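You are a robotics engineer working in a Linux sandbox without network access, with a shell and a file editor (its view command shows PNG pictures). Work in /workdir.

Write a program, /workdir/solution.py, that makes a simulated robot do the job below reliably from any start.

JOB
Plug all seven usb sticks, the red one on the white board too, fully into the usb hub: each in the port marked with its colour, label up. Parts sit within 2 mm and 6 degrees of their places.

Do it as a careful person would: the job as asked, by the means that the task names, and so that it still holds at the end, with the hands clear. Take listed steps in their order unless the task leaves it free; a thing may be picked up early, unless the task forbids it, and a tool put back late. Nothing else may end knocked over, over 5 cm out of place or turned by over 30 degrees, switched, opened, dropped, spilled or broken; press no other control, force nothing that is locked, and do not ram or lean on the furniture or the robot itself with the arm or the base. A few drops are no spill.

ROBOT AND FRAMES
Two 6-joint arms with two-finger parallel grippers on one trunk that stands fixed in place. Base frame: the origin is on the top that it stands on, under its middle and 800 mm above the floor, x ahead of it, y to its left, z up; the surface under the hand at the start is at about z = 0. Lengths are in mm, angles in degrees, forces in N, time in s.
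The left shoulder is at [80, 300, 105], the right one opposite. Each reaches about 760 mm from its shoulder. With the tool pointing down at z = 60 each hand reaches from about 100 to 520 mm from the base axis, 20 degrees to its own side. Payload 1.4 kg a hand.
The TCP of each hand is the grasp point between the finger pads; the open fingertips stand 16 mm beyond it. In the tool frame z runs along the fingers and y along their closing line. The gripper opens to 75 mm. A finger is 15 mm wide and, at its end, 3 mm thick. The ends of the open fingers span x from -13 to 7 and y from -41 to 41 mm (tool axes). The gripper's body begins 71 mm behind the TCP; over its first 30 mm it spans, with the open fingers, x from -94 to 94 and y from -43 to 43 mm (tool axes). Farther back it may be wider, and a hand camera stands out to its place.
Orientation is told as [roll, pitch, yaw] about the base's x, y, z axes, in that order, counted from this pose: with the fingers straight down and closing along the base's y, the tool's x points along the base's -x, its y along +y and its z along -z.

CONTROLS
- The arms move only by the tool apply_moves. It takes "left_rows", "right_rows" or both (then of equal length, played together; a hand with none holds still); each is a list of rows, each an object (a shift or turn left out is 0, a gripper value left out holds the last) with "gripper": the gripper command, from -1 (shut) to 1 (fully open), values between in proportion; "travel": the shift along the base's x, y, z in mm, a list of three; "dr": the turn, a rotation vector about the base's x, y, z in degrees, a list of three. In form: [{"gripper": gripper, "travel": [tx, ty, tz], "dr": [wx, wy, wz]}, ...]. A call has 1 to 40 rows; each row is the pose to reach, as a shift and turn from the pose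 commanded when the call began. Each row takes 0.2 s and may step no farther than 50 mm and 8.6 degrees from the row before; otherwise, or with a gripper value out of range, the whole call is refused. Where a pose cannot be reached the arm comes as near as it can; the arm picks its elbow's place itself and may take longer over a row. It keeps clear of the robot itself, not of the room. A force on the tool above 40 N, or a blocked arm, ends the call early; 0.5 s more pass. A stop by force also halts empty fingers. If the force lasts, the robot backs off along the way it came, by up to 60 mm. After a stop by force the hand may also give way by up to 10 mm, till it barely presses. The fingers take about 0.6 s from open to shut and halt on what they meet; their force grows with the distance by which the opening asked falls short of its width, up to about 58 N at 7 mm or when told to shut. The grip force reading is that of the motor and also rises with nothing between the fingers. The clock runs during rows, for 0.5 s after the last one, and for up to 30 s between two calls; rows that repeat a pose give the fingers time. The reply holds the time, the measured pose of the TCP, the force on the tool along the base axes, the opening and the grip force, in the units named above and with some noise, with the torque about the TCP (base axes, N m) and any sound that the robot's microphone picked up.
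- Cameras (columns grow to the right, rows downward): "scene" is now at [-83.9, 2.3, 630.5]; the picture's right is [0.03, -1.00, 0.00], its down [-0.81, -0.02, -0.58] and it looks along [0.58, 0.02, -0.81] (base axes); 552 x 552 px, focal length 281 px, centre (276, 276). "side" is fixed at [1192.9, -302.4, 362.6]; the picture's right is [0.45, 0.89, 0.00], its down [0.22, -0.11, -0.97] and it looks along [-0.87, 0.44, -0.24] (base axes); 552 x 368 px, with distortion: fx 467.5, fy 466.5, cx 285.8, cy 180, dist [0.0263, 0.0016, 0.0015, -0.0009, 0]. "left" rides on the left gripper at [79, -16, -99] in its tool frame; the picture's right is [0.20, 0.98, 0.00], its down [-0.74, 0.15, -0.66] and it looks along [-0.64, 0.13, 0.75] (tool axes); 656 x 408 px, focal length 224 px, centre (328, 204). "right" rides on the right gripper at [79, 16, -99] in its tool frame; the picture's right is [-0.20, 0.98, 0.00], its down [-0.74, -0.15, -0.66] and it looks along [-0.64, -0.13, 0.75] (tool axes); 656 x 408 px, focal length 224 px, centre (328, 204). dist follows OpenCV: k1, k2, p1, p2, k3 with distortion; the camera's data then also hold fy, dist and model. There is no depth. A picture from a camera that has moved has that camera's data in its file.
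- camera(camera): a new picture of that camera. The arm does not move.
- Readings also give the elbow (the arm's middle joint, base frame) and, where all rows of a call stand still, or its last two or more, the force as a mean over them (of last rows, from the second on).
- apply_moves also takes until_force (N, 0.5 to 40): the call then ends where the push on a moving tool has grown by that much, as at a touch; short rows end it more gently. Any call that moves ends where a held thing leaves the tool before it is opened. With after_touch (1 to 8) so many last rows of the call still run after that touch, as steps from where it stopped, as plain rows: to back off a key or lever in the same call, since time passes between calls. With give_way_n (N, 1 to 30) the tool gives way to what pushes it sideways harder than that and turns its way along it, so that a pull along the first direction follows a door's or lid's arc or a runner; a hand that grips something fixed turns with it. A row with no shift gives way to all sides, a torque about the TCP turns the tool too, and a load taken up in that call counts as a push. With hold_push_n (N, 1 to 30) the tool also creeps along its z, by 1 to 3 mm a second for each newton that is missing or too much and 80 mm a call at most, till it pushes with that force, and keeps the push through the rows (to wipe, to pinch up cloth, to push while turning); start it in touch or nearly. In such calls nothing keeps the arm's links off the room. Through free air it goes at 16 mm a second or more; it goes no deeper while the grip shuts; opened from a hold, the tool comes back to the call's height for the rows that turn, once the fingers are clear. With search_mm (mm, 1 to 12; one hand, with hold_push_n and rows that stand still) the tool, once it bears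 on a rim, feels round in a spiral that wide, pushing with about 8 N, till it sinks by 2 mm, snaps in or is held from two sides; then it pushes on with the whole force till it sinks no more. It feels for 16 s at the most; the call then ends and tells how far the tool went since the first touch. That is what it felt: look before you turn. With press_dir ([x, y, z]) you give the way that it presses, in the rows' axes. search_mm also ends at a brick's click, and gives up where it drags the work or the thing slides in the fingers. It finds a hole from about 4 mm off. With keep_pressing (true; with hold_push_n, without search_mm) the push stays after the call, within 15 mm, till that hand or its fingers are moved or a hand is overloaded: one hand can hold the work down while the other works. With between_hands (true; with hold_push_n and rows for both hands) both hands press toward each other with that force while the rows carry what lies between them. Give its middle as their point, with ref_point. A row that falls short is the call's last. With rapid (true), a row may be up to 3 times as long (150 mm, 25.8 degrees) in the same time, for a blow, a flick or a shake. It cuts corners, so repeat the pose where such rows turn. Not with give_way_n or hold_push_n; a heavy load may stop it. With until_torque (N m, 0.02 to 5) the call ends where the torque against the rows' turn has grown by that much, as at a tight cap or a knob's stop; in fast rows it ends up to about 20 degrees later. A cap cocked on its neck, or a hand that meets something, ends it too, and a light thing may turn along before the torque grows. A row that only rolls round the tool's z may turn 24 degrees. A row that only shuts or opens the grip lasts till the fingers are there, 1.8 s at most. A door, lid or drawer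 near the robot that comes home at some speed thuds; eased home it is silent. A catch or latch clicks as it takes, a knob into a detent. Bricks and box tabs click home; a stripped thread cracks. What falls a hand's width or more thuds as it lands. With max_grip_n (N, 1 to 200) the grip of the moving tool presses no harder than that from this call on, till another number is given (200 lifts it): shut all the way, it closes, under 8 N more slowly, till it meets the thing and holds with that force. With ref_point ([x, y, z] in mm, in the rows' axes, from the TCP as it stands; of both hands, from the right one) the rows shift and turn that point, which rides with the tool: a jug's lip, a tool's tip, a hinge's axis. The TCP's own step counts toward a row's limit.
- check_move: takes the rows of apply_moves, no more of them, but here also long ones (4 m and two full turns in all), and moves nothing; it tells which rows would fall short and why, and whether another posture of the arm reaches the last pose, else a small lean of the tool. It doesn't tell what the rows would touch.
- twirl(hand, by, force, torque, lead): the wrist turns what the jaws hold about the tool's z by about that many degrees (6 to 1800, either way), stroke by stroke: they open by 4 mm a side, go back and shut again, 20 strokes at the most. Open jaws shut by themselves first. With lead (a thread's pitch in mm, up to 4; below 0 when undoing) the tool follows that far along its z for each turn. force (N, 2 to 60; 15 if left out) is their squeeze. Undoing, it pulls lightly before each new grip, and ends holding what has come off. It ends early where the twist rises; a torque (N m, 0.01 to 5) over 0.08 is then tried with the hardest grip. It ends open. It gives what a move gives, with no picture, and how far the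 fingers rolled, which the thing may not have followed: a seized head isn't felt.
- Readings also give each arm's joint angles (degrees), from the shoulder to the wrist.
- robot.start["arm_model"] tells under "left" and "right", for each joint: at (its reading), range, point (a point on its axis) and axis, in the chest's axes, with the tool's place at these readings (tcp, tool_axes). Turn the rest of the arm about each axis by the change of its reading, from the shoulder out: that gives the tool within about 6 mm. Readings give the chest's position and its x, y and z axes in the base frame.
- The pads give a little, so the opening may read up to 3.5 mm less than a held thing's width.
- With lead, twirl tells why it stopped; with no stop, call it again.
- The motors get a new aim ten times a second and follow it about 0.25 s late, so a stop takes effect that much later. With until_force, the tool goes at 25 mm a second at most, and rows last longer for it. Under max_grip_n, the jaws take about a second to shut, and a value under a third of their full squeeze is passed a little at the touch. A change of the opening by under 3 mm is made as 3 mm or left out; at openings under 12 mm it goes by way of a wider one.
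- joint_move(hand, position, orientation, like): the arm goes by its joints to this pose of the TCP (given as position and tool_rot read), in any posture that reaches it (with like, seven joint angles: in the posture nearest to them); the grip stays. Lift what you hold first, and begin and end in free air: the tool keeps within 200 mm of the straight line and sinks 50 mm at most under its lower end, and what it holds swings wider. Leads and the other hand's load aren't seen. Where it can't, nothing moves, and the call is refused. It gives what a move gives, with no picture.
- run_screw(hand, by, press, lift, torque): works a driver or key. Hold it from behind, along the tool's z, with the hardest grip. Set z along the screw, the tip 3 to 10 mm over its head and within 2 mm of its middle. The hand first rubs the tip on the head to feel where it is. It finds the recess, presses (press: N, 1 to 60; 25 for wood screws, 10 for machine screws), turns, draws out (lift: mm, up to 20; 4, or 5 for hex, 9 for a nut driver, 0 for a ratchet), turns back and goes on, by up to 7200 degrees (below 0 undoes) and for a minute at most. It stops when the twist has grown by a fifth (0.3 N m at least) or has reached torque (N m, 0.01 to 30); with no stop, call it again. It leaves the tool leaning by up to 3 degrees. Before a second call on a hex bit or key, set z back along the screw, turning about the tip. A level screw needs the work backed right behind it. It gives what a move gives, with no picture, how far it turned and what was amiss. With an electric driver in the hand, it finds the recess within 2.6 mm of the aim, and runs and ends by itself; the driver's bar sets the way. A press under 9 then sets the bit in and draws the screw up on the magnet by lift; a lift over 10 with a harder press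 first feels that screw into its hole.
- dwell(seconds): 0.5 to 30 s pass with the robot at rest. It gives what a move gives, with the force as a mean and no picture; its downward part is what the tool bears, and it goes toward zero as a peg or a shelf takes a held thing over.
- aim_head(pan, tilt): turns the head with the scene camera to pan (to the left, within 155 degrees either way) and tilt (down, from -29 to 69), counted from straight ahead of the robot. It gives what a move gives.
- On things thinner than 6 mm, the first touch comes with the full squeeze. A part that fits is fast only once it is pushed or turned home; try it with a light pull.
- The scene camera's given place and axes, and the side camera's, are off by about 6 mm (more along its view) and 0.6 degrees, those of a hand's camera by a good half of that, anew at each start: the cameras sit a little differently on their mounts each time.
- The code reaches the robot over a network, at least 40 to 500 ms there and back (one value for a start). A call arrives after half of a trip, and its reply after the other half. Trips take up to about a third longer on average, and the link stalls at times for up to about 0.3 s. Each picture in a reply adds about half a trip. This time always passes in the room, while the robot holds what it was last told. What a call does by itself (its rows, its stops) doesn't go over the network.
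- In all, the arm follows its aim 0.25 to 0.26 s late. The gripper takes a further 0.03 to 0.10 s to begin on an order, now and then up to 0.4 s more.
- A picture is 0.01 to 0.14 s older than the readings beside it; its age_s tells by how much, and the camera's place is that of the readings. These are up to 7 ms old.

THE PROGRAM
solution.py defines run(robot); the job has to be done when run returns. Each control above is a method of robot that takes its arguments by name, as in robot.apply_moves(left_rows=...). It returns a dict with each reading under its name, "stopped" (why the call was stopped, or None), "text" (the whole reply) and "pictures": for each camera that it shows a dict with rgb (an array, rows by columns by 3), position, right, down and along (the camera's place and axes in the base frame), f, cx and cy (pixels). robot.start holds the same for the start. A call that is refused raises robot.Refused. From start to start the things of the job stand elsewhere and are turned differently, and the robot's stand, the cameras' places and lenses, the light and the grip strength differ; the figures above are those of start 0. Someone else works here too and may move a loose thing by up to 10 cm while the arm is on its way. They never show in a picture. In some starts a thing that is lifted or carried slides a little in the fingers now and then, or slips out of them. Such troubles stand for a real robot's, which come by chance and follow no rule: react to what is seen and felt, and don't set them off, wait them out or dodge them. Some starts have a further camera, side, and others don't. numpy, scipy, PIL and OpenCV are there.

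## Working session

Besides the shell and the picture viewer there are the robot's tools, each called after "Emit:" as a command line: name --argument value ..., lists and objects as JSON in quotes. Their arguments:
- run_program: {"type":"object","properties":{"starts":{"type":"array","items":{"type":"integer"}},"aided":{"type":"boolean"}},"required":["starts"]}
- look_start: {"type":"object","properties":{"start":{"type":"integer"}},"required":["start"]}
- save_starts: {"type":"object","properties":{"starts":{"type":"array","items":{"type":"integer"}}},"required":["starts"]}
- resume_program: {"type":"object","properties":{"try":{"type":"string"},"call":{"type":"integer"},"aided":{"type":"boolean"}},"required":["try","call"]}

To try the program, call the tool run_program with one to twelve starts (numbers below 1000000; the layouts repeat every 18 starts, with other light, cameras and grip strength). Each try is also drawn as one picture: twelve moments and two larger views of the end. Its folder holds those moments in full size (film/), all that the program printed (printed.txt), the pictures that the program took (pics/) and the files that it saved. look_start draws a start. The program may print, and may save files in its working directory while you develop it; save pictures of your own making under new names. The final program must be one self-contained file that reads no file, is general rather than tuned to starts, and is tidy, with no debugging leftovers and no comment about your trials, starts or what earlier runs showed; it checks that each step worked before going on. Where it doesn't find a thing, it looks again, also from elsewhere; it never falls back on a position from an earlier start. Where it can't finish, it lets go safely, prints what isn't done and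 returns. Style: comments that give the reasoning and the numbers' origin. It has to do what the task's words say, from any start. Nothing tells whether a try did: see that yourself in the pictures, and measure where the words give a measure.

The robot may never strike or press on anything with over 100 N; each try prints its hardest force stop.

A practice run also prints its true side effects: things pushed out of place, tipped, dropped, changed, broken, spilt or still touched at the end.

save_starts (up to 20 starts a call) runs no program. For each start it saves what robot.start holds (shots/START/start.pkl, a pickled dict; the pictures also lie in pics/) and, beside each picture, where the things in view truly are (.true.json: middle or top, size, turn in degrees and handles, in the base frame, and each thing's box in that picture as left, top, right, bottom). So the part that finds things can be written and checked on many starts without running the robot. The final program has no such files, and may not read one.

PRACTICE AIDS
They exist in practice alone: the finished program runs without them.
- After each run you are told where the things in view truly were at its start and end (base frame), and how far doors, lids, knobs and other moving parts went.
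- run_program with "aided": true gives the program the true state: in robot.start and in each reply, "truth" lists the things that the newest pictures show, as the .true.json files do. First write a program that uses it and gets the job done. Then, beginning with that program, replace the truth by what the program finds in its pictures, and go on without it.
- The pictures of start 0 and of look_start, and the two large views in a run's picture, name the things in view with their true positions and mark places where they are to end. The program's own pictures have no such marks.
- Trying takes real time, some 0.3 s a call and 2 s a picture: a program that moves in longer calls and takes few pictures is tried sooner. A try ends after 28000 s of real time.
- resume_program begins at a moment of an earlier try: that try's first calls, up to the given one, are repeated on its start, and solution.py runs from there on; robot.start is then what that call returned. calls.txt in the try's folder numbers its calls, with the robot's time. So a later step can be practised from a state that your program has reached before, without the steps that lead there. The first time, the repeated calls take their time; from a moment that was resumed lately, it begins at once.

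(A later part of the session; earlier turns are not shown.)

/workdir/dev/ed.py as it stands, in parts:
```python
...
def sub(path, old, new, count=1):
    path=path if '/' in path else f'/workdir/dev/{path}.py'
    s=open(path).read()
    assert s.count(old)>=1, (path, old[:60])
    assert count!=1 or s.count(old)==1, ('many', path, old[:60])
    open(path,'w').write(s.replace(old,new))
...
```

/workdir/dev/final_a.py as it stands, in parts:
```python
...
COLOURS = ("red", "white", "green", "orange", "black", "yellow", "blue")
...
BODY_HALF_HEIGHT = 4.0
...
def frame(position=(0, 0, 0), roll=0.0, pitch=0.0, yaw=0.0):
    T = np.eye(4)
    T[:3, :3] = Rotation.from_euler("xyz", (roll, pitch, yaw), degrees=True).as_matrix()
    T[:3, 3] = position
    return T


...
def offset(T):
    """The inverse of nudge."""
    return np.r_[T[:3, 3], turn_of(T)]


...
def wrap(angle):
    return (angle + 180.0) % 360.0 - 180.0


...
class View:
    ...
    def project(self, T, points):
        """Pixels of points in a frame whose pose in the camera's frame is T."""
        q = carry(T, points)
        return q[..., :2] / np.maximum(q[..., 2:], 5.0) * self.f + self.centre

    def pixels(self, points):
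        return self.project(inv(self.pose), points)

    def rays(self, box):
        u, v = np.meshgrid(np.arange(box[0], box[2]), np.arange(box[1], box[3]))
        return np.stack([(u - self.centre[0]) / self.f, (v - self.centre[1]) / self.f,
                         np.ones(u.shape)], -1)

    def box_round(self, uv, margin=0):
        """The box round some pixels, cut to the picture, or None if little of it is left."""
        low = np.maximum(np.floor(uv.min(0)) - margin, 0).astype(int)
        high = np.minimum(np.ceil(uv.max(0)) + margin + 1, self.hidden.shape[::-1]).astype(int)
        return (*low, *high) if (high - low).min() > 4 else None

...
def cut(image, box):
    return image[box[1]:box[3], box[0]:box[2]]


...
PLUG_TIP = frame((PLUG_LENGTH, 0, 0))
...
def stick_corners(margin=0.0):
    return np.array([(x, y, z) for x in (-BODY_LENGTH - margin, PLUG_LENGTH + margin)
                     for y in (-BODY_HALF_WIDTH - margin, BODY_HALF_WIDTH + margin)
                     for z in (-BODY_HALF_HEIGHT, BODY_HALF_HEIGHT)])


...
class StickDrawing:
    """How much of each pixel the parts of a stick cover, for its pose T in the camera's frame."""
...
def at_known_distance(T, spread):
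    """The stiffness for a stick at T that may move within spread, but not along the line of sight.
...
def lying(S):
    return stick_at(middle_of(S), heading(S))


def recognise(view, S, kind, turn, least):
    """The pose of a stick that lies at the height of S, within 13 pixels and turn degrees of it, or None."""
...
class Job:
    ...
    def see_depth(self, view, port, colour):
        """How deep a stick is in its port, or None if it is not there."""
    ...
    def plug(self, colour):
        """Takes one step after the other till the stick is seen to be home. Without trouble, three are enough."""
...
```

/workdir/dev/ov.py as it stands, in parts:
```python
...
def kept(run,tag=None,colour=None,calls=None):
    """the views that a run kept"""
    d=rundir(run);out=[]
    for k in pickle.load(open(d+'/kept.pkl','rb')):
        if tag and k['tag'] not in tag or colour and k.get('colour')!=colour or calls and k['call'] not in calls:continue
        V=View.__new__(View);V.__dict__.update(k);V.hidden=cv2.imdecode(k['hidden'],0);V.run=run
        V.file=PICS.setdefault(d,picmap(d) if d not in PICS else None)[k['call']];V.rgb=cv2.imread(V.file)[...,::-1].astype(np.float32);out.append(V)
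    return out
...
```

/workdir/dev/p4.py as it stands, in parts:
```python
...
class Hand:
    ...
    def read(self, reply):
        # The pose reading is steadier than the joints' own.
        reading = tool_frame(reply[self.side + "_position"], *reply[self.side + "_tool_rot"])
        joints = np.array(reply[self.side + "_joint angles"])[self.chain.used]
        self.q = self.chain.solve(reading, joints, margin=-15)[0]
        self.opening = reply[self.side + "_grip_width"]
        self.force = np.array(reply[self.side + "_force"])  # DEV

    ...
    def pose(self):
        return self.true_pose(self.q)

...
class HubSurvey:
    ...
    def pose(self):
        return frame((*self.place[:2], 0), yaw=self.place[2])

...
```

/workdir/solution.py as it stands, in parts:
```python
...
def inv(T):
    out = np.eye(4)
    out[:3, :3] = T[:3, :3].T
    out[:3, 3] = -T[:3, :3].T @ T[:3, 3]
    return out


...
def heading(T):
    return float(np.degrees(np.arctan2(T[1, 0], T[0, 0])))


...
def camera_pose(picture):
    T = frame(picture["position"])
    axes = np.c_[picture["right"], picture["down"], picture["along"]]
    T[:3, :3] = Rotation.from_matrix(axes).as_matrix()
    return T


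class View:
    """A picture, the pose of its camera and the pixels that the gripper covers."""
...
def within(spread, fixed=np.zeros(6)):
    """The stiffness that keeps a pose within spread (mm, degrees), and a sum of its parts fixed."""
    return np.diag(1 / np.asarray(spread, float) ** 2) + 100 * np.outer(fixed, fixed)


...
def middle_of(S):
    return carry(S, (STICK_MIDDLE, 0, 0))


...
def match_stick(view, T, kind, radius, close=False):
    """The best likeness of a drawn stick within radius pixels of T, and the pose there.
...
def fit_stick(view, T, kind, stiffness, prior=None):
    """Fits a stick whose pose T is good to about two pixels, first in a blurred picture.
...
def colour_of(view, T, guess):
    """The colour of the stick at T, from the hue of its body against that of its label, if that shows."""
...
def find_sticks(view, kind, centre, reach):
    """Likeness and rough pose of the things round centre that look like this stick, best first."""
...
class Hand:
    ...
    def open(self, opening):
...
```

```bash
cd /workdir && cat dev/e32.py; echo ------; cat dev/rec.py; echo ------; cat dev/ed.py; echo -----; sed -n 860,876p solution.py; ls shots | wc -l; ls runs | sed 's/_start.*//' | sort | uniq -c | tr '\n' ' '; ls runs/032_start320 | head; grep -n "DEV" dev/p6.py | head -40
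```

```text
# dev: puts sticks on edge / on their backs, or drops the red one near the foot, to practise the recovery
FORCE = {}; DROP = {'on': False}
_goal, _turn, _enter = Job.goal, Job.turn_over, Job.enter
Job.goal = lambda self, colour: 'over' if colour in FORCE else _goal(self, colour)
def turn_over(self, hand, colour, grip):
    if FORCE.pop(colour, 2) == 2: return _turn(self, hand, colour, grip)
    S = self.sticks[colour]; self.doubt_side(colour); end = S @ grip.stroke
    hand.travel(raised(end @ inv(hand.held), 20)); hand.settle(raised(end @ inv(hand.held), 10)); self.set_down(hand, grip, raised(end, -1.5))
Job.turn_over = turn_over
def enter(self, hand, colour, grip):
    if not DROP['on']: return _enter(self, hand, colour, grip)
    DROP['on'] = False; rng = DROP['rng']
    port = self.hub.pose @ self.hub.port(colour)
    hand.travel(raised(grip.at_port(port, -7 - rng.uniform(0, 5), rng.uniform(-10, 10)), rng.uniform(5, 50)) @ inv(hand.held))
    with contextlib.suppress(Trouble): hand.follow(hand.aim, 28)
    with contextlib.suppress(Trouble): hand.follow(hand.aim, 0)
    raise Trouble('DROP')
Job.enter = enter
def _run(self):
    self.measure_hub(); self.survey()
    for colour in COLOURS:
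        if self.leads_for(colour): self.sticks[colour] = self.leads[colour].pop(0)
    rng = DROP['rng'] = np.random.default_rng(int(abs(REC.start['left_position'][0] * 977 + REC.start['right_position'][2] * 131)))
    face, y = (self.hub.pose @ self.hub.port('red'))[:2, 3]
    if y > 295: DROP['on'] = True; todo = ['red']
    elif face < 185: todo = ['red', 'white']; FORCE['white'] = int(rng.integers(1, 3))
    else:
        todo = ['white', 'green', 'black']; FORCE.update(zip(todo, map(int, rng.permutation([1, 1, 2]))))
    note('todo', todo, FORCE, quiet=True)
    for colour in todo: self.plug(colour)
Job.run = _run
------


# dev only
import pickle, time
np.set_printoptions(suppress=True, linewidth=190)
REC = None
class Recorder:
    def __init__(self, robot):
        global REC
        REC = self
        self._r = robot; self.start = robot.start; self.Refused = robot.Refused; self.log = [('start', {}, robot.start)]
        self.spent = {}; self.n = {}; self.kept = []; self.lines = []; self.shots = 0; self.loud = 0; self.calls = 0; self.t = 0; self.truth = None; self.t0 = time.time()
    def __getattr__(self, name):
        f = getattr(self._r, name)
        def call(**k):
            t=time.time(); o = f(**k); self.spent[name]=self.spent.get(name,0)+time.time()-t; self.n[name]=self.n.get(name,0)+1; self.calls += name != 'check_move'; self.t = o.get('t', self.t)
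            if name == 'camera': self.shots += 1; self.truth = o.get('truth')
            self.log.append((name, k, {**{a: b for a, b in o.items() if a != 'pictures'}, 'call': self.calls,
                                       'pictures': {c: {a: b for a, b in p.items() if a != 'rgb'} for c, p in o.get('pictures', {}).items()}}))
            return o
        return call
    def save(self):
        print('real', round(time.time() - self.t0), 'cpu', round(time.process_time()), 'sim', round(self.t), 'loud', self.loud)
        pickle.dump(self.log, open('log.pkl', 'wb')); pickle.dump(self.kept, open('kept.pkl', 'wb')); open('notes.txt', 'w').write('\n'.join(self.lines) + '\n')
def note(*a, quiet=False):
    line = ' '.join(map(str, a)).replace('np.float64', '').replace('array', '')
    REC.lines.append('%4d %5.0f ' % (REC.calls, REC.t) + line)
    if not quiet:
        REC.loud += 1
        if REC.loud < 4: print(REC.calls, line[:100])
def keep(tag, view, **data):
    REC.kept.append(dict(data, tag=tag, call=view.call, truth=view.truth, pose=view.pose, f=view.f, centre=view.centre, hidden=cv2.imencode('.png', view.hidden)[1]))
_init = View.__init__
def _view(self, *a):
    _init(self, *a); self.call, self.truth = REC.calls, REC.truth
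View.__init__ = _view
def rpy(T): return Rotation.from_matrix(T[:3, :3]).as_euler('xyz', degrees=True)
def show(T): return np.r_[T[:3, 3], rpy(T)].round(2)
------
import re
def sub(path, old, new, count=1):
    path=path if '/' in path else f'/workdir/dev/{path}.py'
    s=open(path).read()
    assert s.count(old)>=1, (path, old[:60])
    assert count!=1 or s.count(old)==1, ('many', path, old[:60])
    open(path,'w').write(s.replace(old,new))
def between(path, first, last, new):
    path=path if '/' in path else f'/workdir/dev/{path}.py'
    s=open(path).read()
    assert s.count(first)==1,(path,first,s.count(first))
    a=s.index(first); b=s.index(last,a) if last else len(s)
    open(path,'w').write(s[:a]+new+s[b:])
-----
        return self.chain.solve(T, self.chain.first_guess(T) if near is None else near, self.bend, margin=2.0)

    def at_station(self, bearing, radius, height, pitch=-5.0, turn=0.0):
        """A tool pose told from the arm's foot; bearing and turn count outward."""
        return (frame((*self.chain.foot, 0), yaw=self.outward * bearing)
                @ tool_frame((radius, 0, height), 0, pitch, self.outward * turn))

    def look(self):
        view = View(self.robot.camera(camera=self.side)["pictures"][self.side], self.pose @ self.camera_in_tool())
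        tool = inv(self.camera_in_tool())
        for part in (*fingers(BLADE, self.opening), *fingers(SHANK, self.opening)):
            view.hide(tool, part, 2)
        # The gripper's body fills the picture behind the fingers' roots.
        view.hide(tool, [(x, y, -62) for x in (10, -94) for y in (-50, 50)], 3)
        return view

    def line(self, T, step=30.0, start=None):
18
      1 002       1 003       1 004       1 005       1 006       1 007       1 008       1 009       1 010       1 011       1 012       1 013       1 014       1 015       6 016       1 017       1 018       4 019       1 020       1 021       8 022       1 023       6 024       1 025       8 026       7 027       6 028      10 029      10 030      12 031      12 032      12 033      12 034 calls.txt
film
film.png
kept.pkl
log.pkl
notes.txt
pics
printed.txt
solution.py
30:    keep("inspect", view, colour=kind, S=S, fit=fit)  # DEV
31:    note("  inspect", kind, round(score, 2), fit and (round(fit[2], 2), offset(inv(S) @ view.pose @ fit[0]).round(1)), quiet=True)  # DEV
41:    note("  spot", kind, round(score, 2), middle_of(S).round(), round(heading(S)), fit and (round(fit[1], 2), round(fit[2], 2), colour_of(view, fit[0], kind), round(match_stick(view, fit[0], kind, 2, True)[0], 2)), quiet=True)  # DEV
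129:        for view in self.views: keep("survey", view)  # DEV
164:            note("leads", colour, [(round(w, 2), *middle_of(S)[:2].round().tolist(), round(heading(S))) for w, S in groups[:3]], quiet=True)  # DEV
181:        keep("spot", view, colour=self.kinds[colour][0], S=self.sticks[colour])  # DEV
225:        note("    hub", seen and (round(seen[2], 1), (carry(view.pose @ seen[0] @ inv(self.hub.pose), S[:3, 3]) - S[:3, 3]).round(1), turn_of(view.pose @ seen[0] @ inv(self.hub.pose)).round(1)), quiet=True)  # DEV
240:        slid = None  # DEV
245:        keep("load", view, colour=kind, S=S, fit=fit, held=hand.held)  # DEV
246:        note("  load", colour, round(score, 2), slid and (round(slid[2], 2), fit is slid), fit and (round(fit[2], 2), offset(inv(prior) @ fit[0]).round(1)), quiet=fit is None or fit is not slid)  # DEV
260:        keep("depth", view, colour=colour, S=view.pose @ guesses[best], fit=fit)  # DEV
261:        note("  depth", colour, round(matches[best][0], 2), best, fit and (round(fit[2], 2), offset(inv(port) @ fit[0] @ PLUG_TIP).round(1)), quiet=True)  # DEV
284:            except Trouble as trouble:  # DEV: except Trouble:
285:                note("!! approach", colour, hand.side, grip.name, str(trouble)[:80])  # DEV
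304:            note("  ground", press, round(rise, 1), "z", round(S[2, 3] + rise, 1), hand.force, quiet=True)  # DEV
317:        note("  grasp", error.round(1), hand.opening, hand.force, quiet=True)  # DEV
358:            keep("turn", hand.look(), colour=colour, S=S)  # DEV
373:        note("  set", gap(S @ inv(hand.held), hand.pose).round(1), hand.force, quiet=True)  # DEV
399:        note("  touch", colour, tip_in(port, S).round(1), offset(inv(port) @ hand.pose @ hand.held @ PLUG_TIP).round(1), "grip", offset(grip.pose @ hand.held).round(1), hand.force, quiet=True)  # DEV
425:            note("  swept", colour, felt.round(1), seen.round(1), hand.force, quiet=attempt < 2)  # DEV
429:                note("  drawn back", tip_in(port, hand.pose @ held).round(1), quiet=True)  # DEV
446:            except Trouble as trouble:  # DEV: except Trouble:
447:                note("   !! push", trouble)  # DEV
451:            note("  pushed", colour, push, tip_in(port, hand.pose @ hand.held).round(1), hand.force, quiet=True)  # DEV
465:        note(colour, "in", depth and round(depth, 1), hand.side, quiet=(depth or 0) > SEATED)  # DEV
525:        note(colour, hand.side, grip.name, "to", place, quiet=True)  # DEV
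540:            note("!!", colour, hand.side, grip.name, place, str(trouble)[:110])  # DEV
557:            except Lost as trouble:  # DEV: except Lost:
558:                note("!! lost", colour, trouble)  # DEV
563:            except Trouble as trouble:  # DEV: except Trouble:
564:                note("!! trouble", colour, str(trouble)[:110])  # DEV
588:    robot = Recorder(robot)  # DEV
594:    except BaseException:  # DEV
595:        robot.save(); raise  # DEV
602:    print({c[:2]: round(float(d), 1) for c, d in job.depths.items()})  # DEV
603:    robot.save()  # DEV
```

```bash
cd /workdir && cat > /tmp/r417.py <<'E'
import sys,json,cv2,numpy as np
sys.path.insert(0,'/workdir')
import solution as s
d='runs/034_start417/pics/'
def load(n):
    j=json.load(open(d+n+'.json')); j['rgb']=cv2.imread(d+n+'.png')[...,::-1]
    return s.View(j,s.camera_pose(j))
for n in ('238_right','316_right','408_right','548_right'):
    v=load(n)
    print(n,'sat',(v.rgb.min(-1)>250).mean())
    for score,S in s.find_sticks(v,'white',(316,-120,4),125):
        fit=s.fit_stick(v,s.inv(v.pose)@S,'white',s.within((8,8,4,1,1,6)))
        if fit is None: print('  ',score,None); continue
        close=s.match_stick(v,fit[0],'white',2,True)[0]
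        print('  score %.2f'%score,s.middle_of(S).round(),round(s.heading(S)),'ink %.2f misfit %.2f close %.2f'%(fit[1],fit[2],close),s.colour_of(v,fit[0],'white'))
E
python3 /tmp/r417.py
```

```text
238_right sat 0.2221051530368245
  score 0.64 [ 314. -118.    5.] 45 ink 0.29 misfit 0.42 close 0.52 white
  score 0.44 [292. -17.   4.] 0 ink -0.05 misfit 0.93 close 0.06 white
316_right sat 0.23336247608799618
  score 0.61 [ 315. -119.    5.] 45 ink 0.24 misfit 0.43 close 0.46 white
  score 0.43 [324. -22.   4.] 60 ink 0.01 misfit 0.60 close 0.30 white
408_right sat 0.28413064921090386
  score 0.60 [ 315. -117.    4.] 45 ink 0.10 misfit 0.43 close 0.38 white
548_right sat 0.17880200860832138
  score 0.65 [ 313. -120.    5.] 45 ink 0.42 misfit 0.43 close 0.65 white
```

```bash
cd /workdir && cat > /tmp/expo.py <<'E'
import glob,cv2,numpy as np,os
rows=[]
for d in sorted(glob.glob('runs/0[23]*_start*')):
    for side in ('left','right'):
        ps=sorted(glob.glob(d+'/pics/*_%s.png'%side))
        if len(ps)<10: continue
        sat=[];med=[]
        for p in ps[1::3]:
            im=cv2.imread(p,cv2.IMREAD_REDUCED_COLOR_4)[:45,50:115]
            sat.append((im.min(-1)>248).mean()); med.append(np.median(im.mean(-1)))
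        rows.append((np.percentile(sat,80),np.percentile(med,80),np.percentile(med,20),d[5:],side))
rows.sort(reverse=True)
print(len(rows))
for r in rows[:24]: print('%.2f %.0f %.0f %s %s'%r)
print('...')
rows.sort(key=lambda r:r[1])
for r in rows[:6]: print('%.2f %.0f %.0f %s %s'%r)
E
python3 /tmp/expo.py; python3 - <<'E'
import pickle,glob,collections
c=collections.Counter()
for f in glob.glob('/workdir/runs/0*/kept.pkl'):
    try: k=pickle.load(open(f,'rb'))
    except Exception as e: continue
    for e in k: c[f.split('/')[3][:3],e['tag']]+= ('white' in str(e.get('colour','white')))
print(sorted((k,v) for k,v in c.items() if k[1] in('spot',)))
k=pickle.load(open('/workdir/runs/032_start320/kept.pkl','rb'))
e=[e for e in k if e['tag']=='spot'][1]; print({a:(b if a not in('hidden','truth') else str(b)[:400]) for a,b in e.items()})
E
ls /tmp/*.py | xargs ls -t | head -20; cat dev/lib.py
```

```text
206
0.53 253 218 033_start411 left
0.53 253 195 034_start417 right
0.04 226 179 030_start189 right
0.02 243 190 032_start309 right
0.01 224 195 022_start117 right
0.01 228 177 028_start148 left
0.00 230 183 030_start184 right
0.00 229 188 030_start189 left
0.00 210 184 026_start140 left
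0.00 228 182 033_start403 left
0.00 227 195 034_start432 left
0.00 218 173 033_start405 left
0.00 224 185 028_start149 right
0.00 208 188 024_start139 right
0.00 238 187 034_start432 right
0.00 227 182 026_start129 left
0.00 198 156 026_start141 right
0.00 180 152 030_start175 right
0.00 223 185 024_start142 right
0.00 213 148 028_start149 left
0.00 201 159 028_start151 right
0.00 183 156 024_start137 left
0.00 217 181 033_start405 right
0.00 200 162 033_start404 right
...
0.00 135 108 033_start408 left
0.00 140 107 022_start119 left
0.00 146 130 022_start109 left
0.00 148 130 033_start407 left
0.00 148 132 029_start200 left
0.00 149 137 024_start137 right
[(('017', 'spot'), 17), (('018', 'spot'), 1), (('019', 'spot'), 18), (('022', 'spot'), 14), (('024', 'spot'), 17), (('026', 'spot'), 16), (('027', 'spot'), 0), (('028', 'spot'), 57), (('029', 'spot'), 18), (('030', 'spot'), 94), (('031', 'spot'), 17), (('032', 'spot'), 22)]
{'colour': 'red', 'S': array([[ 5.57807722e-02, -9.98443041e-01,  0.00000000e+00,
         6.50195361e+02],
       [ 9.98443041e-01,  5.57807722e-02,  0.00000000e+00,
         3.96704932e+02],
       [ 0.00000000e+00,  0.00000000e+00,  1.00000000e+00,
         6.44423001e+00],
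       [ 0.00000000e+00,  0.00000000e+00,  0.00000000e+00,
         1.00000000e+00]]), 'tag': 'spot', 'call': 71, 'truth': "[{'name': 'usb stick', 'centre': [640.0, 438.0, 17.0], 'size': [57.0, 20.0, 9.0], 'yaw': -91.0, 'tilt': 0, 'foot_top_z': [13.0, 21.0]}, {'name': 'usb stick', 'centre': [181.0, -177.0, 4.0], 'size': [57.0, 20.0, 9.0], 'yaw': 43.0, 'tilt': 0, 'foot_top_z': [0.0, 9.0]}, {'name': 'usb stick', 'centre': [433.0, -155.0, 4.0], 'size': [57.0, 20.0, 9.0], 'yaw': -98.0, 'tilt': 0, 'foot_top_z': [0.0, 9.0]},", 'pose': array([[-1.12150737e-01,  2.00813249e-01,  9.73188703e-01,
         4.79750352e+02],
       [ 9.87012414e-01,  1.35870184e-01,  8.57075681e-02,
         3.76371018e+02],
       [-1.15016113e-01,  9.70161498e-01, -2.13443111e-01,
         1.18576113e+02],
       [ 0.00000000e+00,  0.00000000e+00,  0.00000000e+00,
         1.00000000e+00]]), 'f': 224.2, 'centre': array([327.5, 203.5]), 'hidden': '[137  80  78 ...  66  96 130]'}
/tmp/expo.py
/tmp/r417.py
/tmp/sheet_run.py
/tmp/e.py
/tmp/final.py
/tmp/t54.py
/tmp/t53.py
/tmp/t52.py
/tmp/t51.py
/tmp/t50.py
/tmp/t49.py
/tmp/e3.py
/tmp/e2.py
/tmp/t48.py
/tmp/t47.py
/tmp/t46.py
/tmp/e1.py
/tmp/t45.py
/tmp/t44.py
/tmp/t43.py
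import os;os.environ.setdefault('OPENBLAS_NUM_THREADS','1')
import pickle,sys,json,glob,time
for _p in sorted(glob.glob('/workdir/dev/p[0-9].py')):exec(compile(open(_p).read(),_p,'exec'))
np.set_printoptions(suppress=True,linewidth=190)
def rpy(T):return Rotation.from_matrix(T[:3,:3]).as_euler('xyz',degrees=True)
def show(T):return np.r_[T[:3,3],rpy(T)].round(1)
def note(*a,quiet=False):
    if "blocked" not in a[0]:print(*a)
def keep(*a,**k):pass
exec(open('/workdir/dev/ov.py').read())
```

```bash
cd /workdir && grep -l "confirm\|\.spot(" /tmp/t*.py; cat $(grep -l "confirm\|\.spot(" /tmp/t*.py | tail -1); echo; cat dev/ov.py | head -40; python3 - <<'E'
import pickle
k=pickle.load(open('/workdir/runs/032_start320/kept.pkl','rb'))
print([(e['tag'],e['call'],e.get('colour')) for e in k if e['tag']!='survey'][:30])
E
ls runs/032_start320/pics | sed -n 60,70p; sed -n 22,60p dev/p6.py
```

```text
/tmp/t54.py
exec(open('/workdir/dev/lib.py').read())
import traceback,collections,warnings
warnings.simplefilter('error')
def note(*a,**k):pass
rng=np.random.default_rng(int(sys.argv[1]));Vs=kept('032_start320')[::3];err=collections.Counter();t0=time.time();n=0
marks=hub_marks(COLOURS);J=Job.__new__(Job)
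kinds=[c+f+s for c in COLOURS for f in('',UNDERSIDE) for s in('',ON_EDGE)]
while time.time()-t0<200:
    V=Vs[rng.integers(len(Vs))];kind=kinds[rng.integers(len(kinds))] if rng.random()<.5 else COLOURS[rng.integers(7)]
    c=V.pose[:3,3]+rng.normal(0,1,3)*(100,100,0);c[2]=rng.choice([4,17,50,23,V.pose[2,3]-rng.uniform(-20,60)]);S=stick_at(c,rng.uniform(0,360));T=inv(V.pose)@S
    if rng.random()<.2:V=V.without([carry(S,stick_corners(rng.uniform(0,200)))],2)
    for name,f in(('recognise',lambda:recognise(V,S,kind,8,-1)),('confirm',lambda:confirm(V,S,kind,.7)),('colour',lambda:colour_of(V,T,kind)),
                  ('depth',lambda:J.see_depth(V,S,kind.split()[0])),('hub',lambda:fit_hub(V,T,marks,16)),('find',lambda:rng.random()<.3 and find_sticks(V,kind,c,125))):
        try:f()
        except Exception as e:
            tb=traceback.extract_tb(e.__traceback__);err[name,type(e).__name__,str(e)[:60],[f'{x.name}:{x.lineno}' for x in tb if '/dev/p' in x.filename][-1]]+=1
    n+=1
print(n);[print(k,v) for k,v in err.items()]

def crop(im,uv,half=(80,70),sc=3):
    u,v=np.round(uv).astype(int);i=cv2.copyMakeBorder(np.clip(im,0,255).astype(np.uint8),200,200,200,200,0)
    return cv2.resize(i[v+200-half[1]:v+200+half[1],u+200-half[0]:u+200+half[0]],None,fx=sc,fy=sc,interpolation=cv2.INTER_CUBIC)
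def sheet(o,cols,path='/tmp/m.png'):
    H=max(i.shape[0] for i in o);W=max(i.shape[1] for i in o);o=[np.pad(i,((0,H-i.shape[0]),(0,W-i.shape[1]),(0,0))) for i in o]
    while len(o)%cols:o.append(o[0]*0)
    cv2.imwrite(path,np.vstack([np.hstack(o[i:i+cols]) for i in range(0,len(o),cols)])[...,::-1])
class Replay:
    """stands in for the robot when going through a log"""
    def __init__(s,L):s.start=L[0][2];s.pic=None
    def camera(s,camera):return s.pic
def views(run,tags=None):
    if '_' not in run:run+='_*'
    """yields (tag,hand,view) for every hand picture, with the calibration redone"""
    L=pickle.load(open(glob.glob(f'/workdir/runs/{run}/log.pkl')[0],'rb'));rb=Replay(L);hands=[Hand(rb,s) for s in('left','right')]
    p=rb.start['pictures']['scene'];hub=HubSurvey(hands,*find_hub(View(p,camera_pose(p))));out=[];n0={}
    for n,k,o in L[1:]:
        if 'left_position' in o:
            for h in hands:h.read(o)
        if n.startswith('camera') and k['camera']!='scene':
            h=hands[k['camera']=='right'];rb.pic=o;V=h.look();V.tool=h.pose;V.opening=h.opening;V.cam=h.camera_in_tool();V.q=h.q;V.side=h.side
            if n.endswith(':cal'):hub.sight(h,V,20 if h.side in n0 else 35);n0[h.side]=1
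            else:out.append((n[7:],V))
    return out,hub,hands
def loadD():
    D=pickle.load(open('/tmp/D.pkl','rb'))
    def mk(d):
        V=View.__new__(View);V.__dict__.update(d);V.rgb=V.rgb.astype(np.float32);return V
    for s in D:D[s]['views']=[mk(d) for d in D[s]['views']];D[s]['scene']=mk(D[s]['scene'])
    return D
def tpose(t):return frame(t['centre'],yaw=t['yaw']+180)@frame((-STICK_MIDDLE,0,0))
def rundir(run):
    return glob.glob('/workdir/runs/'+(run if '_' in run else run+'_*'))[0]
def kept(run,tag=None,colour=None,calls=None):
    """the views that a run kept"""
    d=rundir(run);out=[]
    for k in pickle.load(open(d+'/kept.pkl','rb')):
        if tag and k['tag'] not in tag or colour and k.get('colour')!=colour or calls and k['call'] not in calls:continue
        V=View.__new__(View);V.__dict__.update(k);V.hidden=cv2.imdecode(k['hidden'],0);V.run=run
        V.file=PICS.setdefault(d,picmap(d) if d not in PICS else None)[k['call']];V.rgb=cv2.imread(V.file)[...,::-1].astype(np.float32);out.append(V)
[('spot', 62, 'red'), ('inspect', 66, 'red'), ('spot', 71, 'red'), ('spot', 74, 'red'), ('inspect', 78, 'red'), ('load', 89, 'red'), ('spot', 95, 'red'), ('inspect', 95, 'red'), ('inspect', 97, 'red'), ('spot', 109, 'red'), ('spot', 113, 'red'), ('spot', 126, 'red'), ('spot', 130, 'red'), ('spot', 143, 'red'), ('spot', 148, 'red'), ('spot', 159, 'red'), ('spot', 161, 'red'), ('inspect', 164, 'red'), ('load', 176, 'red'), ('spot', 181, 'red'), ('inspect', 181, 'red'), ('inspect', 184, 'red'), ('load', 193, 'red'), ('load', 198, 'red'), ('load', 200, 'red'), ('depth', 204, 'red'), ('depth', 208, 'red'), ('depth', 218, 'red'), ('spot', 221, 'white'), ('inspect', 225, 'white')]
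1039_right.png
107_left.json
107_left.png
116_right.json
116_right.png
121_right.json
121_right.png
126_right.json
126_right.png
132_right.json
132_right.png
    return stick_at(middle_of(S), heading(S))


def recognise(view, S, kind, turn, least):
    """The pose of a stick that lies at the height of S, within 13 pixels and turn degrees of it, or None."""
    guesses = [inv(view.pose) @ stick_at(middle_of(S), heading(S) + k * turn) for k in (-1, 0, 1)]
    score, T = max((match_stick(view, T, kind, 13, True) for T in guesses), key=lambda match: match[0])
    fit = fit_stick(view, T, kind, at_known_distance(T, (5, 5, 5, 0.7, 0.7, 4))) if score > least else None
    keep("inspect", view, colour=kind, S=S, fit=fit)  # DEV
    note("  inspect", kind, round(score, 2), fit and (round(fit[2], 2), offset(inv(S) @ view.pose @ fit[0]).round(1)), quiet=True)  # DEV
    if fit is None:
        return None
    found = lying(view.pose @ fit[0])
    return along_sight(found, view.pose[:3, 3], UP, S[2, 3] - found[2, 3])


def confirm(view, S, kind, score):
    """The exact pose of something that looks like a stick by the given score, or None if it is none."""
    fit = fit_stick(view, inv(view.pose) @ S, kind, within((8, 8, 1 if S[2, 3] > 35 else 4, 1, 1, 6)))
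    note("  spot", kind, round(score, 2), middle_of(S).round(), round(heading(S)), fit and (round(fit[1], 2), round(fit[2], 2), colour_of(view, fit[0], kind), round(match_stick(view, fit[0], kind, 2, True)[0], 2)), quiet=True)  # DEV
    if fit is None or colour_of(view, fit[0], kind) != kind:
        return None
    close = match_stick(view, fit[0], kind, 2, True)[0]
    if kind.startswith("white"):
        # Shadows and the hub's labels can look like this stick, but they lack its dark marks.
        sure = fit[1] > 0.35 and close > 0.5 and (kind == "white" or fit[1] < 1.5 and fit[2] < 0.6)
    elif kind in COLOURS:
        sure = fit[2] < 0.65 and (score > 0.62 or close > 0.7)
    else:
        sure = fit[2] < 0.85 and max(score, close) > 0.62
    return lying(view.pose @ fit[0]) if sure else None


def tip_in(port, S):
    """Where the tip of the plug is in a port's frame."""
    return (inv(port) @ S @ PLUG_TIP)[:3, 3]


def pitched(S, x, pitch):
```

```bash
cd /workdir && cat > /tmp/t60.py <<'E'
exec(open('/workdir/dev/lib.py').read())
def note(*a,**k):pass
part=int(sys.argv[1]);rng=np.random.default_rng(part)
runs=[os.path.basename(os.path.dirname(f)) for f in sorted(glob.glob('/workdir/runs/0*/kept.pkl')) if f.split('/')[3][:3]>='024'][part::2]
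def gained(V,g):
    W=copy.copy(V);W.rgb=np.minimum(V.rgb*g,255).round().astype(np.float32);return W
def feats(V,S,kind,score):
    fit=fit_stick(V,inv(V.pose)@S,kind,within((8,8,1 if S[2,3]>35 else 4,1,1,6)))
    if fit is None:return None
    T=fit[0];box=V.box_round(V.project(T,stick_corners(4)))
    if box is None:return None
    d=StickDrawing(T,V.rays(box),kind,0.9);im=cut(V.rgb,box);ok=cut(V.hidden,box)==0
    top=(d.top>.9)&ok;plug=(d.plug_top>.8)&ok
    return dict(score=score,ink=fit[1],misfit=fit[2],close=match_stick(V,T,kind,2,True)[0],col=colour_of(V,T,kind),
        top=np.median(im[top].mean(-1)) if top.sum() else 0,plug=np.median(im[plug].mean(-1)) if plug.sum()>3 else -1,S=lying(V.pose@T),
        again=match_stick(V,T,kind,2)[0])
out=[]
for run in runs:
    Vs=kept(run,('spot',));wh=[V for V in Vs if V.colour=='white'][:3];ot=[V for V in Vs if V.colour!='white']
    for V in wh+[ot[i] for i in rng.permutation(len(ot))[:2]]:
        m=middle_of(V.S);level=np.percentile(V.rgb[:200,200:460].mean(-1),80);true=None
        for target in (None,275,315):
            W=V if target is None else gained(V,target/level)
            for z in (4,50):
                for score,S in find_sticks(W,'white',(*m[:2],z),125):
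                    if score<0.5:continue
                    f=feats(W,S,'white',score)
                    if f is None:continue
                    if target is None and f['col']=='white' and f['ink']>.35 and f['close']>.5 and true is None:true=f['S']
                    f['true']=true is not None and np.linalg.norm(V.pixels(middle_of(true))-V.pixels(middle_of(f['S'])))<8 and abs(wrap(heading(true)-heading(f['S'])))<20
                    f.update(run=run,call=V.call,target=target,z=z,file=V.file,uv=V.pixels(middle_of(f['S'])),gain=1 if target is None else target/level,sought=V.colour,level=m[2]);out.append(f)
            out.append(dict(run=run,call=V.call,target=target,end=True,has=true is not None,sought=V.colour,level=m[2]))
pickle.dump(out,open(f'/tmp/t60_{part}.pkl','wb'))
E
(timeout 560 python3 /tmp/t60.py 0 & timeout 560 python3 /tmp/t60.py 1; wait); ls -la /tmp/t60_*.pkl
```

```text
ls: cannot access '/tmp/t60_*.pkl': No such file or directory
```

```bash
cd /workdir && export OPENBLAS_NUM_THREADS=1 OMP_NUM_THREADS=1 && sed -i 's/^out=\[\]/cv2.setNumThreads(1);out=[]/; s/^    Vs=kept(run/    print(run,round(time.process_time()),flush=True);pickle.dump(out,open(f"\/tmp\/t60_{part}.pkl","wb"));Vs=kept(run/' /tmp/t60.py && (nohup python3 /tmp/t60.py 0 > /tmp/t60_0.log 2>&1 & nohup python3 /tmp/t60.py 1 > /tmp/t60_1.log 2>&1 & sleep 120; tail -3 /tmp/t60_*.log)
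```

```text
tail: option used in invalid context -- 3
```

```bash
sleep 420; for i in 0 1; do tail -n 2 /tmp/t60_$i.log; done; pgrep -f t60.py
```

```text
031_start313 518
031_start315 535
032_start306 522
032_start308 533
12390
12391
```

```bash
while pgrep -f t60.py >/dev/null; do sleep 5; done; cd /workdir; cat > /tmp/t61.py <<'E'
import pickle,numpy as np
D=[f for p in (0,1) for f in pickle.load(open(f'/tmp/t60_{p}.pkl','rb'))]
E=[f for f in D if f.get('end')];F=[f for f in D if not f.get('end')]
print('views',len(E)//3,'with white',sum(e['has'] for e in E)//3)
def old(f):return f['col']=='white' and f['ink']>.35 and f['close']>.5 and f['score']>.52
def rate(rule):
    for target in (None,275,315):
        views={(e['run'],e['call']) for e in E if e['has'] and e['sought']=='white' and e['level']<35}
        hit={(f['run'],f['call']) for f in F if f['target']==target and f['true'] and f['z']==4 and rule(f)}
        cand={(f['run'],f['call']) for f in F if f['target']==target and f['true'] and f['z']==4 and f['score']>.52}
        print(target,'views',len(views),'cand',len(cand&views),'hit',len(hit&views),'false',sum(1 for f in F if f['target']==target and not f['true'] and rule(f)),'of',sum(1 for f in F if f['target']==target and not f['true']))
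if __name__=='__main__':
    rate(old)
    for target in (None,275,315):
        for true in (True,False):
            G=[f for f in F if f['target']==target and f['true']==true and f['score']>.52 and f['col']=='white' and (f['z']==4 or not true)]
            print(target,true,len(G))
            for k in ('score','ink','misfit','close','top','plug','again'):print('   ',k,np.percentile([f[k] for f in G],(0,5,25,50,75,95,100)).round(2))
E
python3 /tmp/t61.py
```

```text
views 258 with white 90
None views 71 cand 71 hit 71 false 1 of 307
275 views 71 cand 70 hit 61 false 1 of 267
315 views 71 cand 43 hit 34 false 1 of 232
None True 80
    score [0.54 0.67 0.74 0.78 0.81 0.84 0.87]
    ink [0.59 0.68 0.92 1.09 1.33 1.68 2.02]
    misfit [0.33 0.34 0.37 0.39 0.42 0.49 0.69]
    close [0.55 0.64 0.72 0.77 0.8  0.85 0.88]
    top [164.33 169.6  180.58 193.33 212.75 232.38 254.  ]
    plug [ 57.    79.48 105.17 128.42 190.25 247.75 255.  ]
    again [0.59 0.7  0.78 0.83 0.84 0.87 0.9 ]
None False 243
    score [0.52 0.53 0.55 0.59 0.63 0.69 0.79]
    ink [-0.62 -0.22 -0.02  0.02  0.06  0.24  2.24]
    misfit [0.19 0.35 0.49 0.57 0.7  0.81 0.93]
    close [0.01 0.09 0.28 0.39 0.48 0.63 0.85]
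    top [ 32.33  45.    96.92 161.33 194.5  222.9  244.  ]
    plug [ -1.    -1.    50.67 117.   173.   220.53 250.67]
    again [0.4  0.5  0.54 0.58 0.62 0.69 0.75]
275 True 76
    score [0.55 0.6  0.68 0.72 0.76 0.81 0.82]
    ink [0.18 0.32 0.49 0.71 1.02 1.45 1.77]
    misfit [0.35 0.36 0.39 0.42 0.45 0.52 0.64]
    close [0.35 0.43 0.6  0.69 0.75 0.81 0.85]
    top [249.33 253.25 255.   255.   255.   255.   255.  ]
    plug [ 89.33 106.5  151.67 196.17 255.   255.   255.  ]
    again [0.57 0.58 0.72 0.76 0.81 0.83 0.86]
275 False 200
    score [0.52 0.52 0.54 0.58 0.62 0.68 0.76]
    ink [-0.57 -0.24 -0.02  0.01  0.04  0.21  3.08]
    misfit [0.19 0.34 0.48 0.58 0.68 0.8  0.92]
    close [0.02 0.09 0.25 0.37 0.48 0.64 0.81]
    top [ 53.    72.32 131.08 247.   254.67 255.   255.  ]
    plug [ -1.    -1.    70.67 178.17 241.75 255.   255.  ]
    again [0.39 0.49 0.54 0.57 0.61 0.68 0.73]
315 True 47
    score [0.53 0.53 0.57 0.64 0.68 0.72 0.72]
    ink [0.05 0.1  0.35 0.67 0.9  1.39 1.54]
    misfit [0.35 0.37 0.42 0.44 0.48 0.52 0.61]
    close [0.22 0.3  0.53 0.66 0.72 0.78 0.8 ]
    top [255. 255. 255. 255. 255. 255. 255.]
    plug [102.67 113.92 160.33 191.   249.83 255.   255.  ]
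    again [0.51 0.53 0.59 0.67 0.71 0.75 0.75]
315 False 178
    score [0.52 0.52 0.54 0.57 0.63 0.7  0.75]
    ink [-0.41 -0.22 -0.01  0.    0.03  0.13  3.19]
    misfit [0.18 0.31 0.45 0.56 0.66 0.81 0.93]
    close [0.03 0.09 0.24 0.39 0.51 0.63 0.79]
    top [ 60.33  79.58 153.08 254.   255.   255.   255.  ]
    plug [ -1.    -1.    87.67 219.83 255.   255.   255.  ]
    again [0.41 0.48 0.53 0.57 0.63 0.69 0.75]
```

```bash
cd /workdir; cat > /tmp/t62.py <<'E'
exec(open('/tmp/t61.py').read().split("if __name__")[0])
for a,b,c,s in ((0.15,0.35,0.55,.52),(0.08,0.3,0.5,.52),(0.08,0.3,0.5,.57),(0.1,0.35,0.5,.57),(0.15,0.4,0.5,.57),(0.2,0.4,0.55,.52)):
    print(a,b,c,s)
    rate(lambda f:old(f) or f['col']=='white' and f['top']>=250 and f['ink']>a and f['close']>b and f['misfit']<c and f['score']>s)
print('false, clipped')
for f in F:
    if not f['true'] and f['top']>=250 and f['col']=='white' and f['ink']>.08 and f['close']>.3 and f['misfit']<.55 and f['score']>.52:
        print(f['run'],f['call'],f['target'],f['z'],f['sought'],*['%s %.2f'%(k,f[k]) for k in('score','ink','misfit','close','plug')],f['uv'].round())
print('true, refused')
for f in F:
    if f['true'] and f['z']==4 and not old(f) and f['score']>.5:
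        print(f['run'],f['call'],f['target'],f['z'],f['sought'],f['col'],*['%s %.2f'%(k,f[k]) for k in('score','ink','misfit','close','top','plug')])
E
python3 /tmp/t62.py
```

```text
views 258 with white 90
0.15 0.35 0.55 0.52
None views 71 cand 71 hit 71 false 1 of 307
275 views 71 cand 70 hit 69 false 1 of 267
315 views 71 cand 43 hit 39 false 1 of 232
0.08 0.3 0.5 0.52
None views 71 cand 71 hit 71 false 1 of 307
275 views 71 cand 70 hit 69 false 1 of 267
315 views 71 cand 43 hit 39 false 1 of 232
0.08 0.3 0.5 0.57
None views 71 cand 71 hit 71 false 1 of 307
275 views 71 cand 70 hit 69 false 1 of 267
315 views 71 cand 43 hit 38 false 1 of 232
0.1 0.35 0.5 0.57
None views 71 cand 71 hit 71 false 1 of 307
275 views 71 cand 70 hit 68 false 1 of 267
315 views 71 cand 43 hit 37 false 1 of 232
0.15 0.4 0.5 0.57
None views 71 cand 71 hit 71 false 1 of 307
275 views 71 cand 70 hit 67 false 1 of 267
315 views 71 cand 43 hit 37 false 1 of 232
0.2 0.4 0.55 0.52
None views 71 cand 71 hit 71 false 1 of 307
275 views 71 cand 70 hit 68 false 1 of 267
315 views 71 cand 43 hit 38 false 1 of 232
false, clipped
027_start146 83 275 50 red score 0.59 ink 2.08 misfit 0.19 close 0.56 plug -1.00 [275. 209.]
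027_start146 83 315 50 red score 0.61 ink 1.89 misfit 0.18 close 0.58 plug -1.00 [275. 209.]
true, refused
024_start128 175 315 4 white white score 0.54 ink 0.14 misfit 0.61 close 0.30 top 255.00 plug 152.33
026_start129 109 315 4 white white score 0.50 ink 0.13 misfit 0.45 close 0.30 top 255.00 plug 187.67
026_start146 227 275 4 white white score 0.61 ink 0.36 misfit 0.41 close 0.43 top 255.00 plug 195.33
027_start128 96 275 4 red white score 0.64 ink 0.32 misfit 0.47 close 0.62 top 255.00 plug 152.00
027_start128 96 315 4 red white score 0.53 ink 0.05 misfit 0.50 close 0.41 top 255.00 plug 174.33
028_start147 250 315 4 white white score 0.57 ink 0.26 misfit 0.44 close 0.46 top 255.00 plug 184.50
028_start147 461 275 4 orange underside white score 0.61 ink 0.32 misfit 0.42 close 0.50 top 255.00 plug 240.67
028_start147 461 315 4 orange underside white score 0.57 ink 0.14 misfit 0.42 close 0.30 top 255.00 plug 255.00
028_start147 566 315 4 red underside white score 0.57 ink 0.16 misfit 0.39 close 0.37 top 255.00 plug 254.00
028_start153 182 315 4 white white score 0.50 ink 0.37 misfit 0.62 close 0.43 top 255.00 plug 255.00
029_start168 136 315 4 white white score 0.53 ink 0.22 misfit 0.49 close 0.38 top 255.00 plug 255.00
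030_start183 64 275 4 white white score 0.65 ink 0.23 misfit 0.40 close 0.45 top 255.00 plug 158.00
030_start183 64 315 4 white white score 0.55 ink 0.05 misfit 0.45 close 0.22 top 255.00 plug 181.17
030_start193 105 315 4 white white score 0.52 ink 0.32 misfit 0.47 close 0.50 top 255.00 plug 124.50
031_start301 131 315 4 white white score 0.59 ink 0.09 misfit 0.51 close 0.27 top 255.00 plug 226.00
031_start303 120 275 4 white white score 0.61 ink 0.25 misfit 0.49 close 0.39 top 255.00 plug 255.00
031_start317 130 275 4 white white score 0.69 ink 0.18 misfit 0.39 close 0.35 top 255.00 plug 255.00
032_start325 105 315 4 white white score 0.52 ink 0.21 misfit 0.43 close 0.39 top 255.00 plug 166.83
026_start157 135 315 4 white white score 0.61 ink 0.25 misfit 0.52 close 0.42 top 255.00 plug 243.67
028_start146 335 275 4 white white score 0.62 ink 0.37 misfit 0.38 close 0.44 top 255.00 plug 220.67
028_start148 107 315 4 white white score 0.67 ink 0.33 misfit 0.41 close 0.61 top 255.00 plug 176.17
029_start167 108 275 4 white white score 0.71 ink 0.40 misfit 0.48 close 0.41 top 255.00 plug 114.67
030_start184 65 315 4 white white score 0.60 ink 0.11 misfit 0.40 close 0.34 top 255.00 plug 188.00
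030_start191 103 315 4 white white score 0.64 ink 0.23 misfit 0.37 close 0.50 top 255.00 plug 106.67
031_start302 112 275 4 white white score 0.65 ink 0.39 misfit 0.47 close 0.48 top 255.00 plug 250.00
031_start314 114 275 4 white white score 0.59 ink 0.39 misfit 0.51 close 0.50 top 255.00 plug 255.00
032_start308 146 315 4 white white score 0.52 ink 0.59 misfit 0.42 close 0.67 top 255.00 plug 213.50
032_start326 141 275 4 white white score 0.67 ink 0.40 misfit 0.42 close 0.43 top 255.00 plug 178.00
```

```bash
cd /workdir; mkdir -p dev/v8 && cp dev/p[0-9].py dev/v8/ && python3 - <<'E'
import sys; sys.path.insert(0,'dev')
from ed import *
sub('p6','''        sure = fit[1] > 0.35 and close > 0.5 and (kind == "white" or fit[1] < 1.5 and fit[2] < 0.6)
''','''        sure = fit[1] > 0.35 and close > 0.5 and (kind == "white" or fit[1] < 1.5 and fit[2] < 0.6)
        if kind == "white" and overexposed(view, fit[0]):
            # Glare leaves as little as a tenth of the thin lettering, so the outline has to fit well instead.
            sure = sure or fit[1] > 0.08 and close > 0.3 and fit[2] < 0.55
''')
sub('p6','''def confirm(view, S, kind, score):
''','''def overexposed(view, T):
    """Whether most of the top of the stick at T is as bright as the camera can tell."""
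    top = [(x, y, BODY_HALF_HEIGHT) for x in range(-36, -3, 4) for y in (-6, 0, 6)]
    uv = view.project(T, top).astype(np.float32)
    return np.median(cv2.remap(view.rgb, uv[None], None, cv2.INTER_NEAREST).mean(-1)) > 249


def confirm(view, S, kind, score):
''')
E
cat > /tmp/t63.py <<'E'
exec(open('/workdir/dev/lib.py').read())
import collections
def note(*a,**k):pass
cv2.setNumThreads(1)
part=int(sys.argv[1]);rng=np.random.default_rng(part)
runs=[os.path.basename(os.path.dirname(f)) for f in sorted(glob.glob('/workdir/runs/0*/kept.pkl')) if f.split('/')[3][:3]>='031'][part::2]
def gained(V,g):
    W=copy.copy(V);W.rgb=np.minimum(V.rgb*g,255).round().astype(np.float32);return W
def spot(V,kind,m):
    for score,S in find_sticks(V,kind,(*m[:2],m[2]),125):
        if score>.52:
            f=confirm(V,S,kind,score)
            if f is not None:return f
J=Job.__new__(Job);out=[]
for run in runs:
    Vs=kept(run)
    def level(V):return np.percentile([np.median(W.rgb[:180,200:460].mean(-1)) for W in Vs if W.file[-8:]==V.file[-8:]][::2],80)
    levels={}
    for V in Vs:
        if V.tag=='survey' or V.colour not in COLOURS:continue
        if V.file[-8:] not in levels:levels[V.file[-8:]]=level(V)
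        if V.tag=='load' and rng.random()<.6:continue
        res=[]
        for target in (None,265,300):
            W=V if target is None else gained(V,target/levels[V.file[-8:]]);m=middle_of(V.S)
            if V.tag=='spot':
                if m[2]>35:break
                r=spot(W,V.colour,m)
            elif V.tag=='inspect':r=recognise(W,V.S,V.colour,4,0.38)
            elif V.tag=='load':
                prior=inv(V.pose)@V.S;f=fit_stick(W,prior,V.colour,at_known_distance(prior,(2,1.5,2,.1,1,1.5)));r=None if f is None else V.pose@f[0]@PLUG_TIP
            elif V.tag=='depth':
                port=V.S@frame((0.5,0,0));r=J.see_depth(W,port,V.colour);r=None if r is None else frame((r,0,0))
            else:break
            res.append(r)
            if res[0] is None:break
        if len(res)==3:out.append((V.tag,V.colour,run,V.call,[None if r is None else offset(inv(res[0])@r) for r in res[1:]]))
    pickle.dump(out,open(f'/tmp/t63_{part}.pkl','wb'));print(run,round(time.process_time()),flush=True)
E
export OPENBLAS_NUM_THREADS=1 OMP_NUM_THREADS=1; (timeout 560 python3 /tmp/t63.py 0 & timeout 560 python3 /tmp/t63.py 1; wait) | tail -n 3
cat > /tmp/t64.py <<'E'
import pickle,numpy as np
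D=[f for p in (0,1) for f in pickle.load(open(f'/tmp/t63_{p}.pkl','rb'))]
for tag in ('spot','inspect','load','depth'):
    for c in ("red", "white", "green", "orange", "black", "yellow", "blue"):
        G=[d for d in D if d[0]==tag and d[1]==c];s='%-8s %-7s n=%3d'%(tag,c,len(G))
        for k in (0,1):
            e=np.array([d[4][k] for d in G if d[4][k] is not None]).reshape(-1,6);dist=np.linalg.norm(e[:,:3],axis=1)
            s+=' | miss %2d  err95 %.1f max %.1f yawmax %.1f'%(len(G)-len(e),np.percentile(dist,95),dist.max(),np.abs(e[:,5]).max())
        print(s)
E
python3 /tmp/t64.py
```

```text
032_start307 469
032_start306 496
032_start309 546
spot     red     n= 20 | miss  0  err95 1.8 max 3.8 yawmax 0.8 | miss  0  err95 2.9 max 5.7 yawmax 1.1
spot     white   n= 15 | miss  4  err95 2.6 max 2.7 yawmax 0.1 | miss  8  err95 2.1 max 2.5 yawmax 0.1
spot     green   n= 15 | miss  0  err95 2.4 max 2.4 yawmax 0.1 | miss  0  err95 3.6 max 4.4 yawmax 0.2
spot     orange  n= 15 | miss  0  err95 1.7 max 1.7 yawmax 0.1 | miss  1  err95 2.5 max 2.7 yawmax 0.2
spot     black   n= 17 | miss  0  err95 2.0 max 3.0 yawmax 0.1 | miss  0  err95 2.7 max 3.4 yawmax 0.2
spot     yellow  n= 24 | miss  0  err95 2.0 max 2.4 yawmax 0.1 | miss  0  err95 2.5 max 3.0 yawmax 0.2
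spot     blue    n= 15 | miss  0  err95 1.9 max 1.9 yawmax 0.1 | miss  0  err95 2.7 max 2.7 yawmax 0.1
inspect  red     n= 46 | miss  0  err95 0.1 max 0.4 yawmax 0.5 | miss  0  err95 0.3 max 0.8 yawmax 1.3
inspect  white   n= 29 | miss  0  err95 0.4 max 0.9 yawmax 0.4 | miss  5  err95 0.4 max 0.5 yawmax 0.8
inspect  green   n= 25 | miss  0  err95 0.1 max 0.1 yawmax 0.1 | miss  0  err95 0.1 max 0.1 yawmax 0.2
inspect  orange  n= 19 | miss  0  err95 0.1 max 0.1 yawmax 0.1 | miss  0  err95 0.2 max 0.2 yawmax 0.2
inspect  black   n= 23 | miss  0  err95 0.1 max 0.2 yawmax 0.2 | miss  0  err95 0.2 max 0.3 yawmax 0.2
inspect  yellow  n= 26 | miss  0  err95 0.1 max 0.6 yawmax 0.1 | miss  0  err95 0.2 max 0.5 yawmax 0.2
inspect  blue    n= 23 | miss  0  err95 0.1 max 0.4 yawmax 0.3 | miss  0  err95 0.2 max 0.5 yawmax 0.3
load     red     n= 37 | miss  0  err95 0.3 max 0.5 yawmax 0.7 | miss  0  err95 0.5 max 0.8 yawmax 1.2
load     white   n= 21 | miss  0  err95 0.3 max 0.4 yawmax 0.4 | miss  0  err95 0.4 max 0.6 yawmax 0.6
load     green   n= 25 | miss  0  err95 0.1 max 0.2 yawmax 0.2 | miss  0  err95 0.4 max 0.5 yawmax 0.4
load     orange  n= 22 | miss  0  err95 0.1 max 0.1 yawmax 0.1 | miss  0  err95 0.1 max 0.1 yawmax 0.2
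load     black   n= 20 | miss  0  err95 0.1 max 0.1 yawmax 0.1 | miss  0  err95 0.1 max 0.2 yawmax 0.2
load     yellow  n= 19 | miss  0  err95 0.1 max 0.1 yawmax 0.2 | miss  0  err95 0.2 max 0.2 yawmax 0.2
load     blue    n= 15 | miss  0  err95 0.1 max 0.1 yawmax 0.1 | miss  0  err95 0.2 max 0.2 yawmax 0.3
depth    red     n= 15 | miss  0  err95 0.2 max 0.2 yawmax 0.0 | miss  0  err95 0.2 max 0.2 yawmax 0.0
depth    white   n= 15 | miss  0  err95 0.3 max 0.3 yawmax 0.0 | miss  0  err95 0.3 max 0.5 yawmax 0.0
depth    green   n= 15 | miss  0  err95 0.3 max 0.7 yawmax 0.0 | miss  0  err95 0.5 max 1.1 yawmax 0.0
depth    orange  n= 15 | miss  0  err95 0.1 max 0.1 yawmax 0.0 | miss  0  err95 0.1 max 0.2 yawmax 0.0
depth    black   n= 15 | miss  0  err95 0.0 max 0.1 yawmax 0.0 | miss  0  err95 0.1 max 0.1 yawmax 0.0
depth    yellow  n= 16 | miss  0  err95 0.0 max 0.1 yawmax 0.0 | miss  0  err95 0.1 max 0.2 yawmax 0.0
depth    blue    n= 15 | miss  0  err95 0.1 max 0.1 yawmax 0.0 | miss  0  err95 0.1 max 0.2 yawmax 0.0
```

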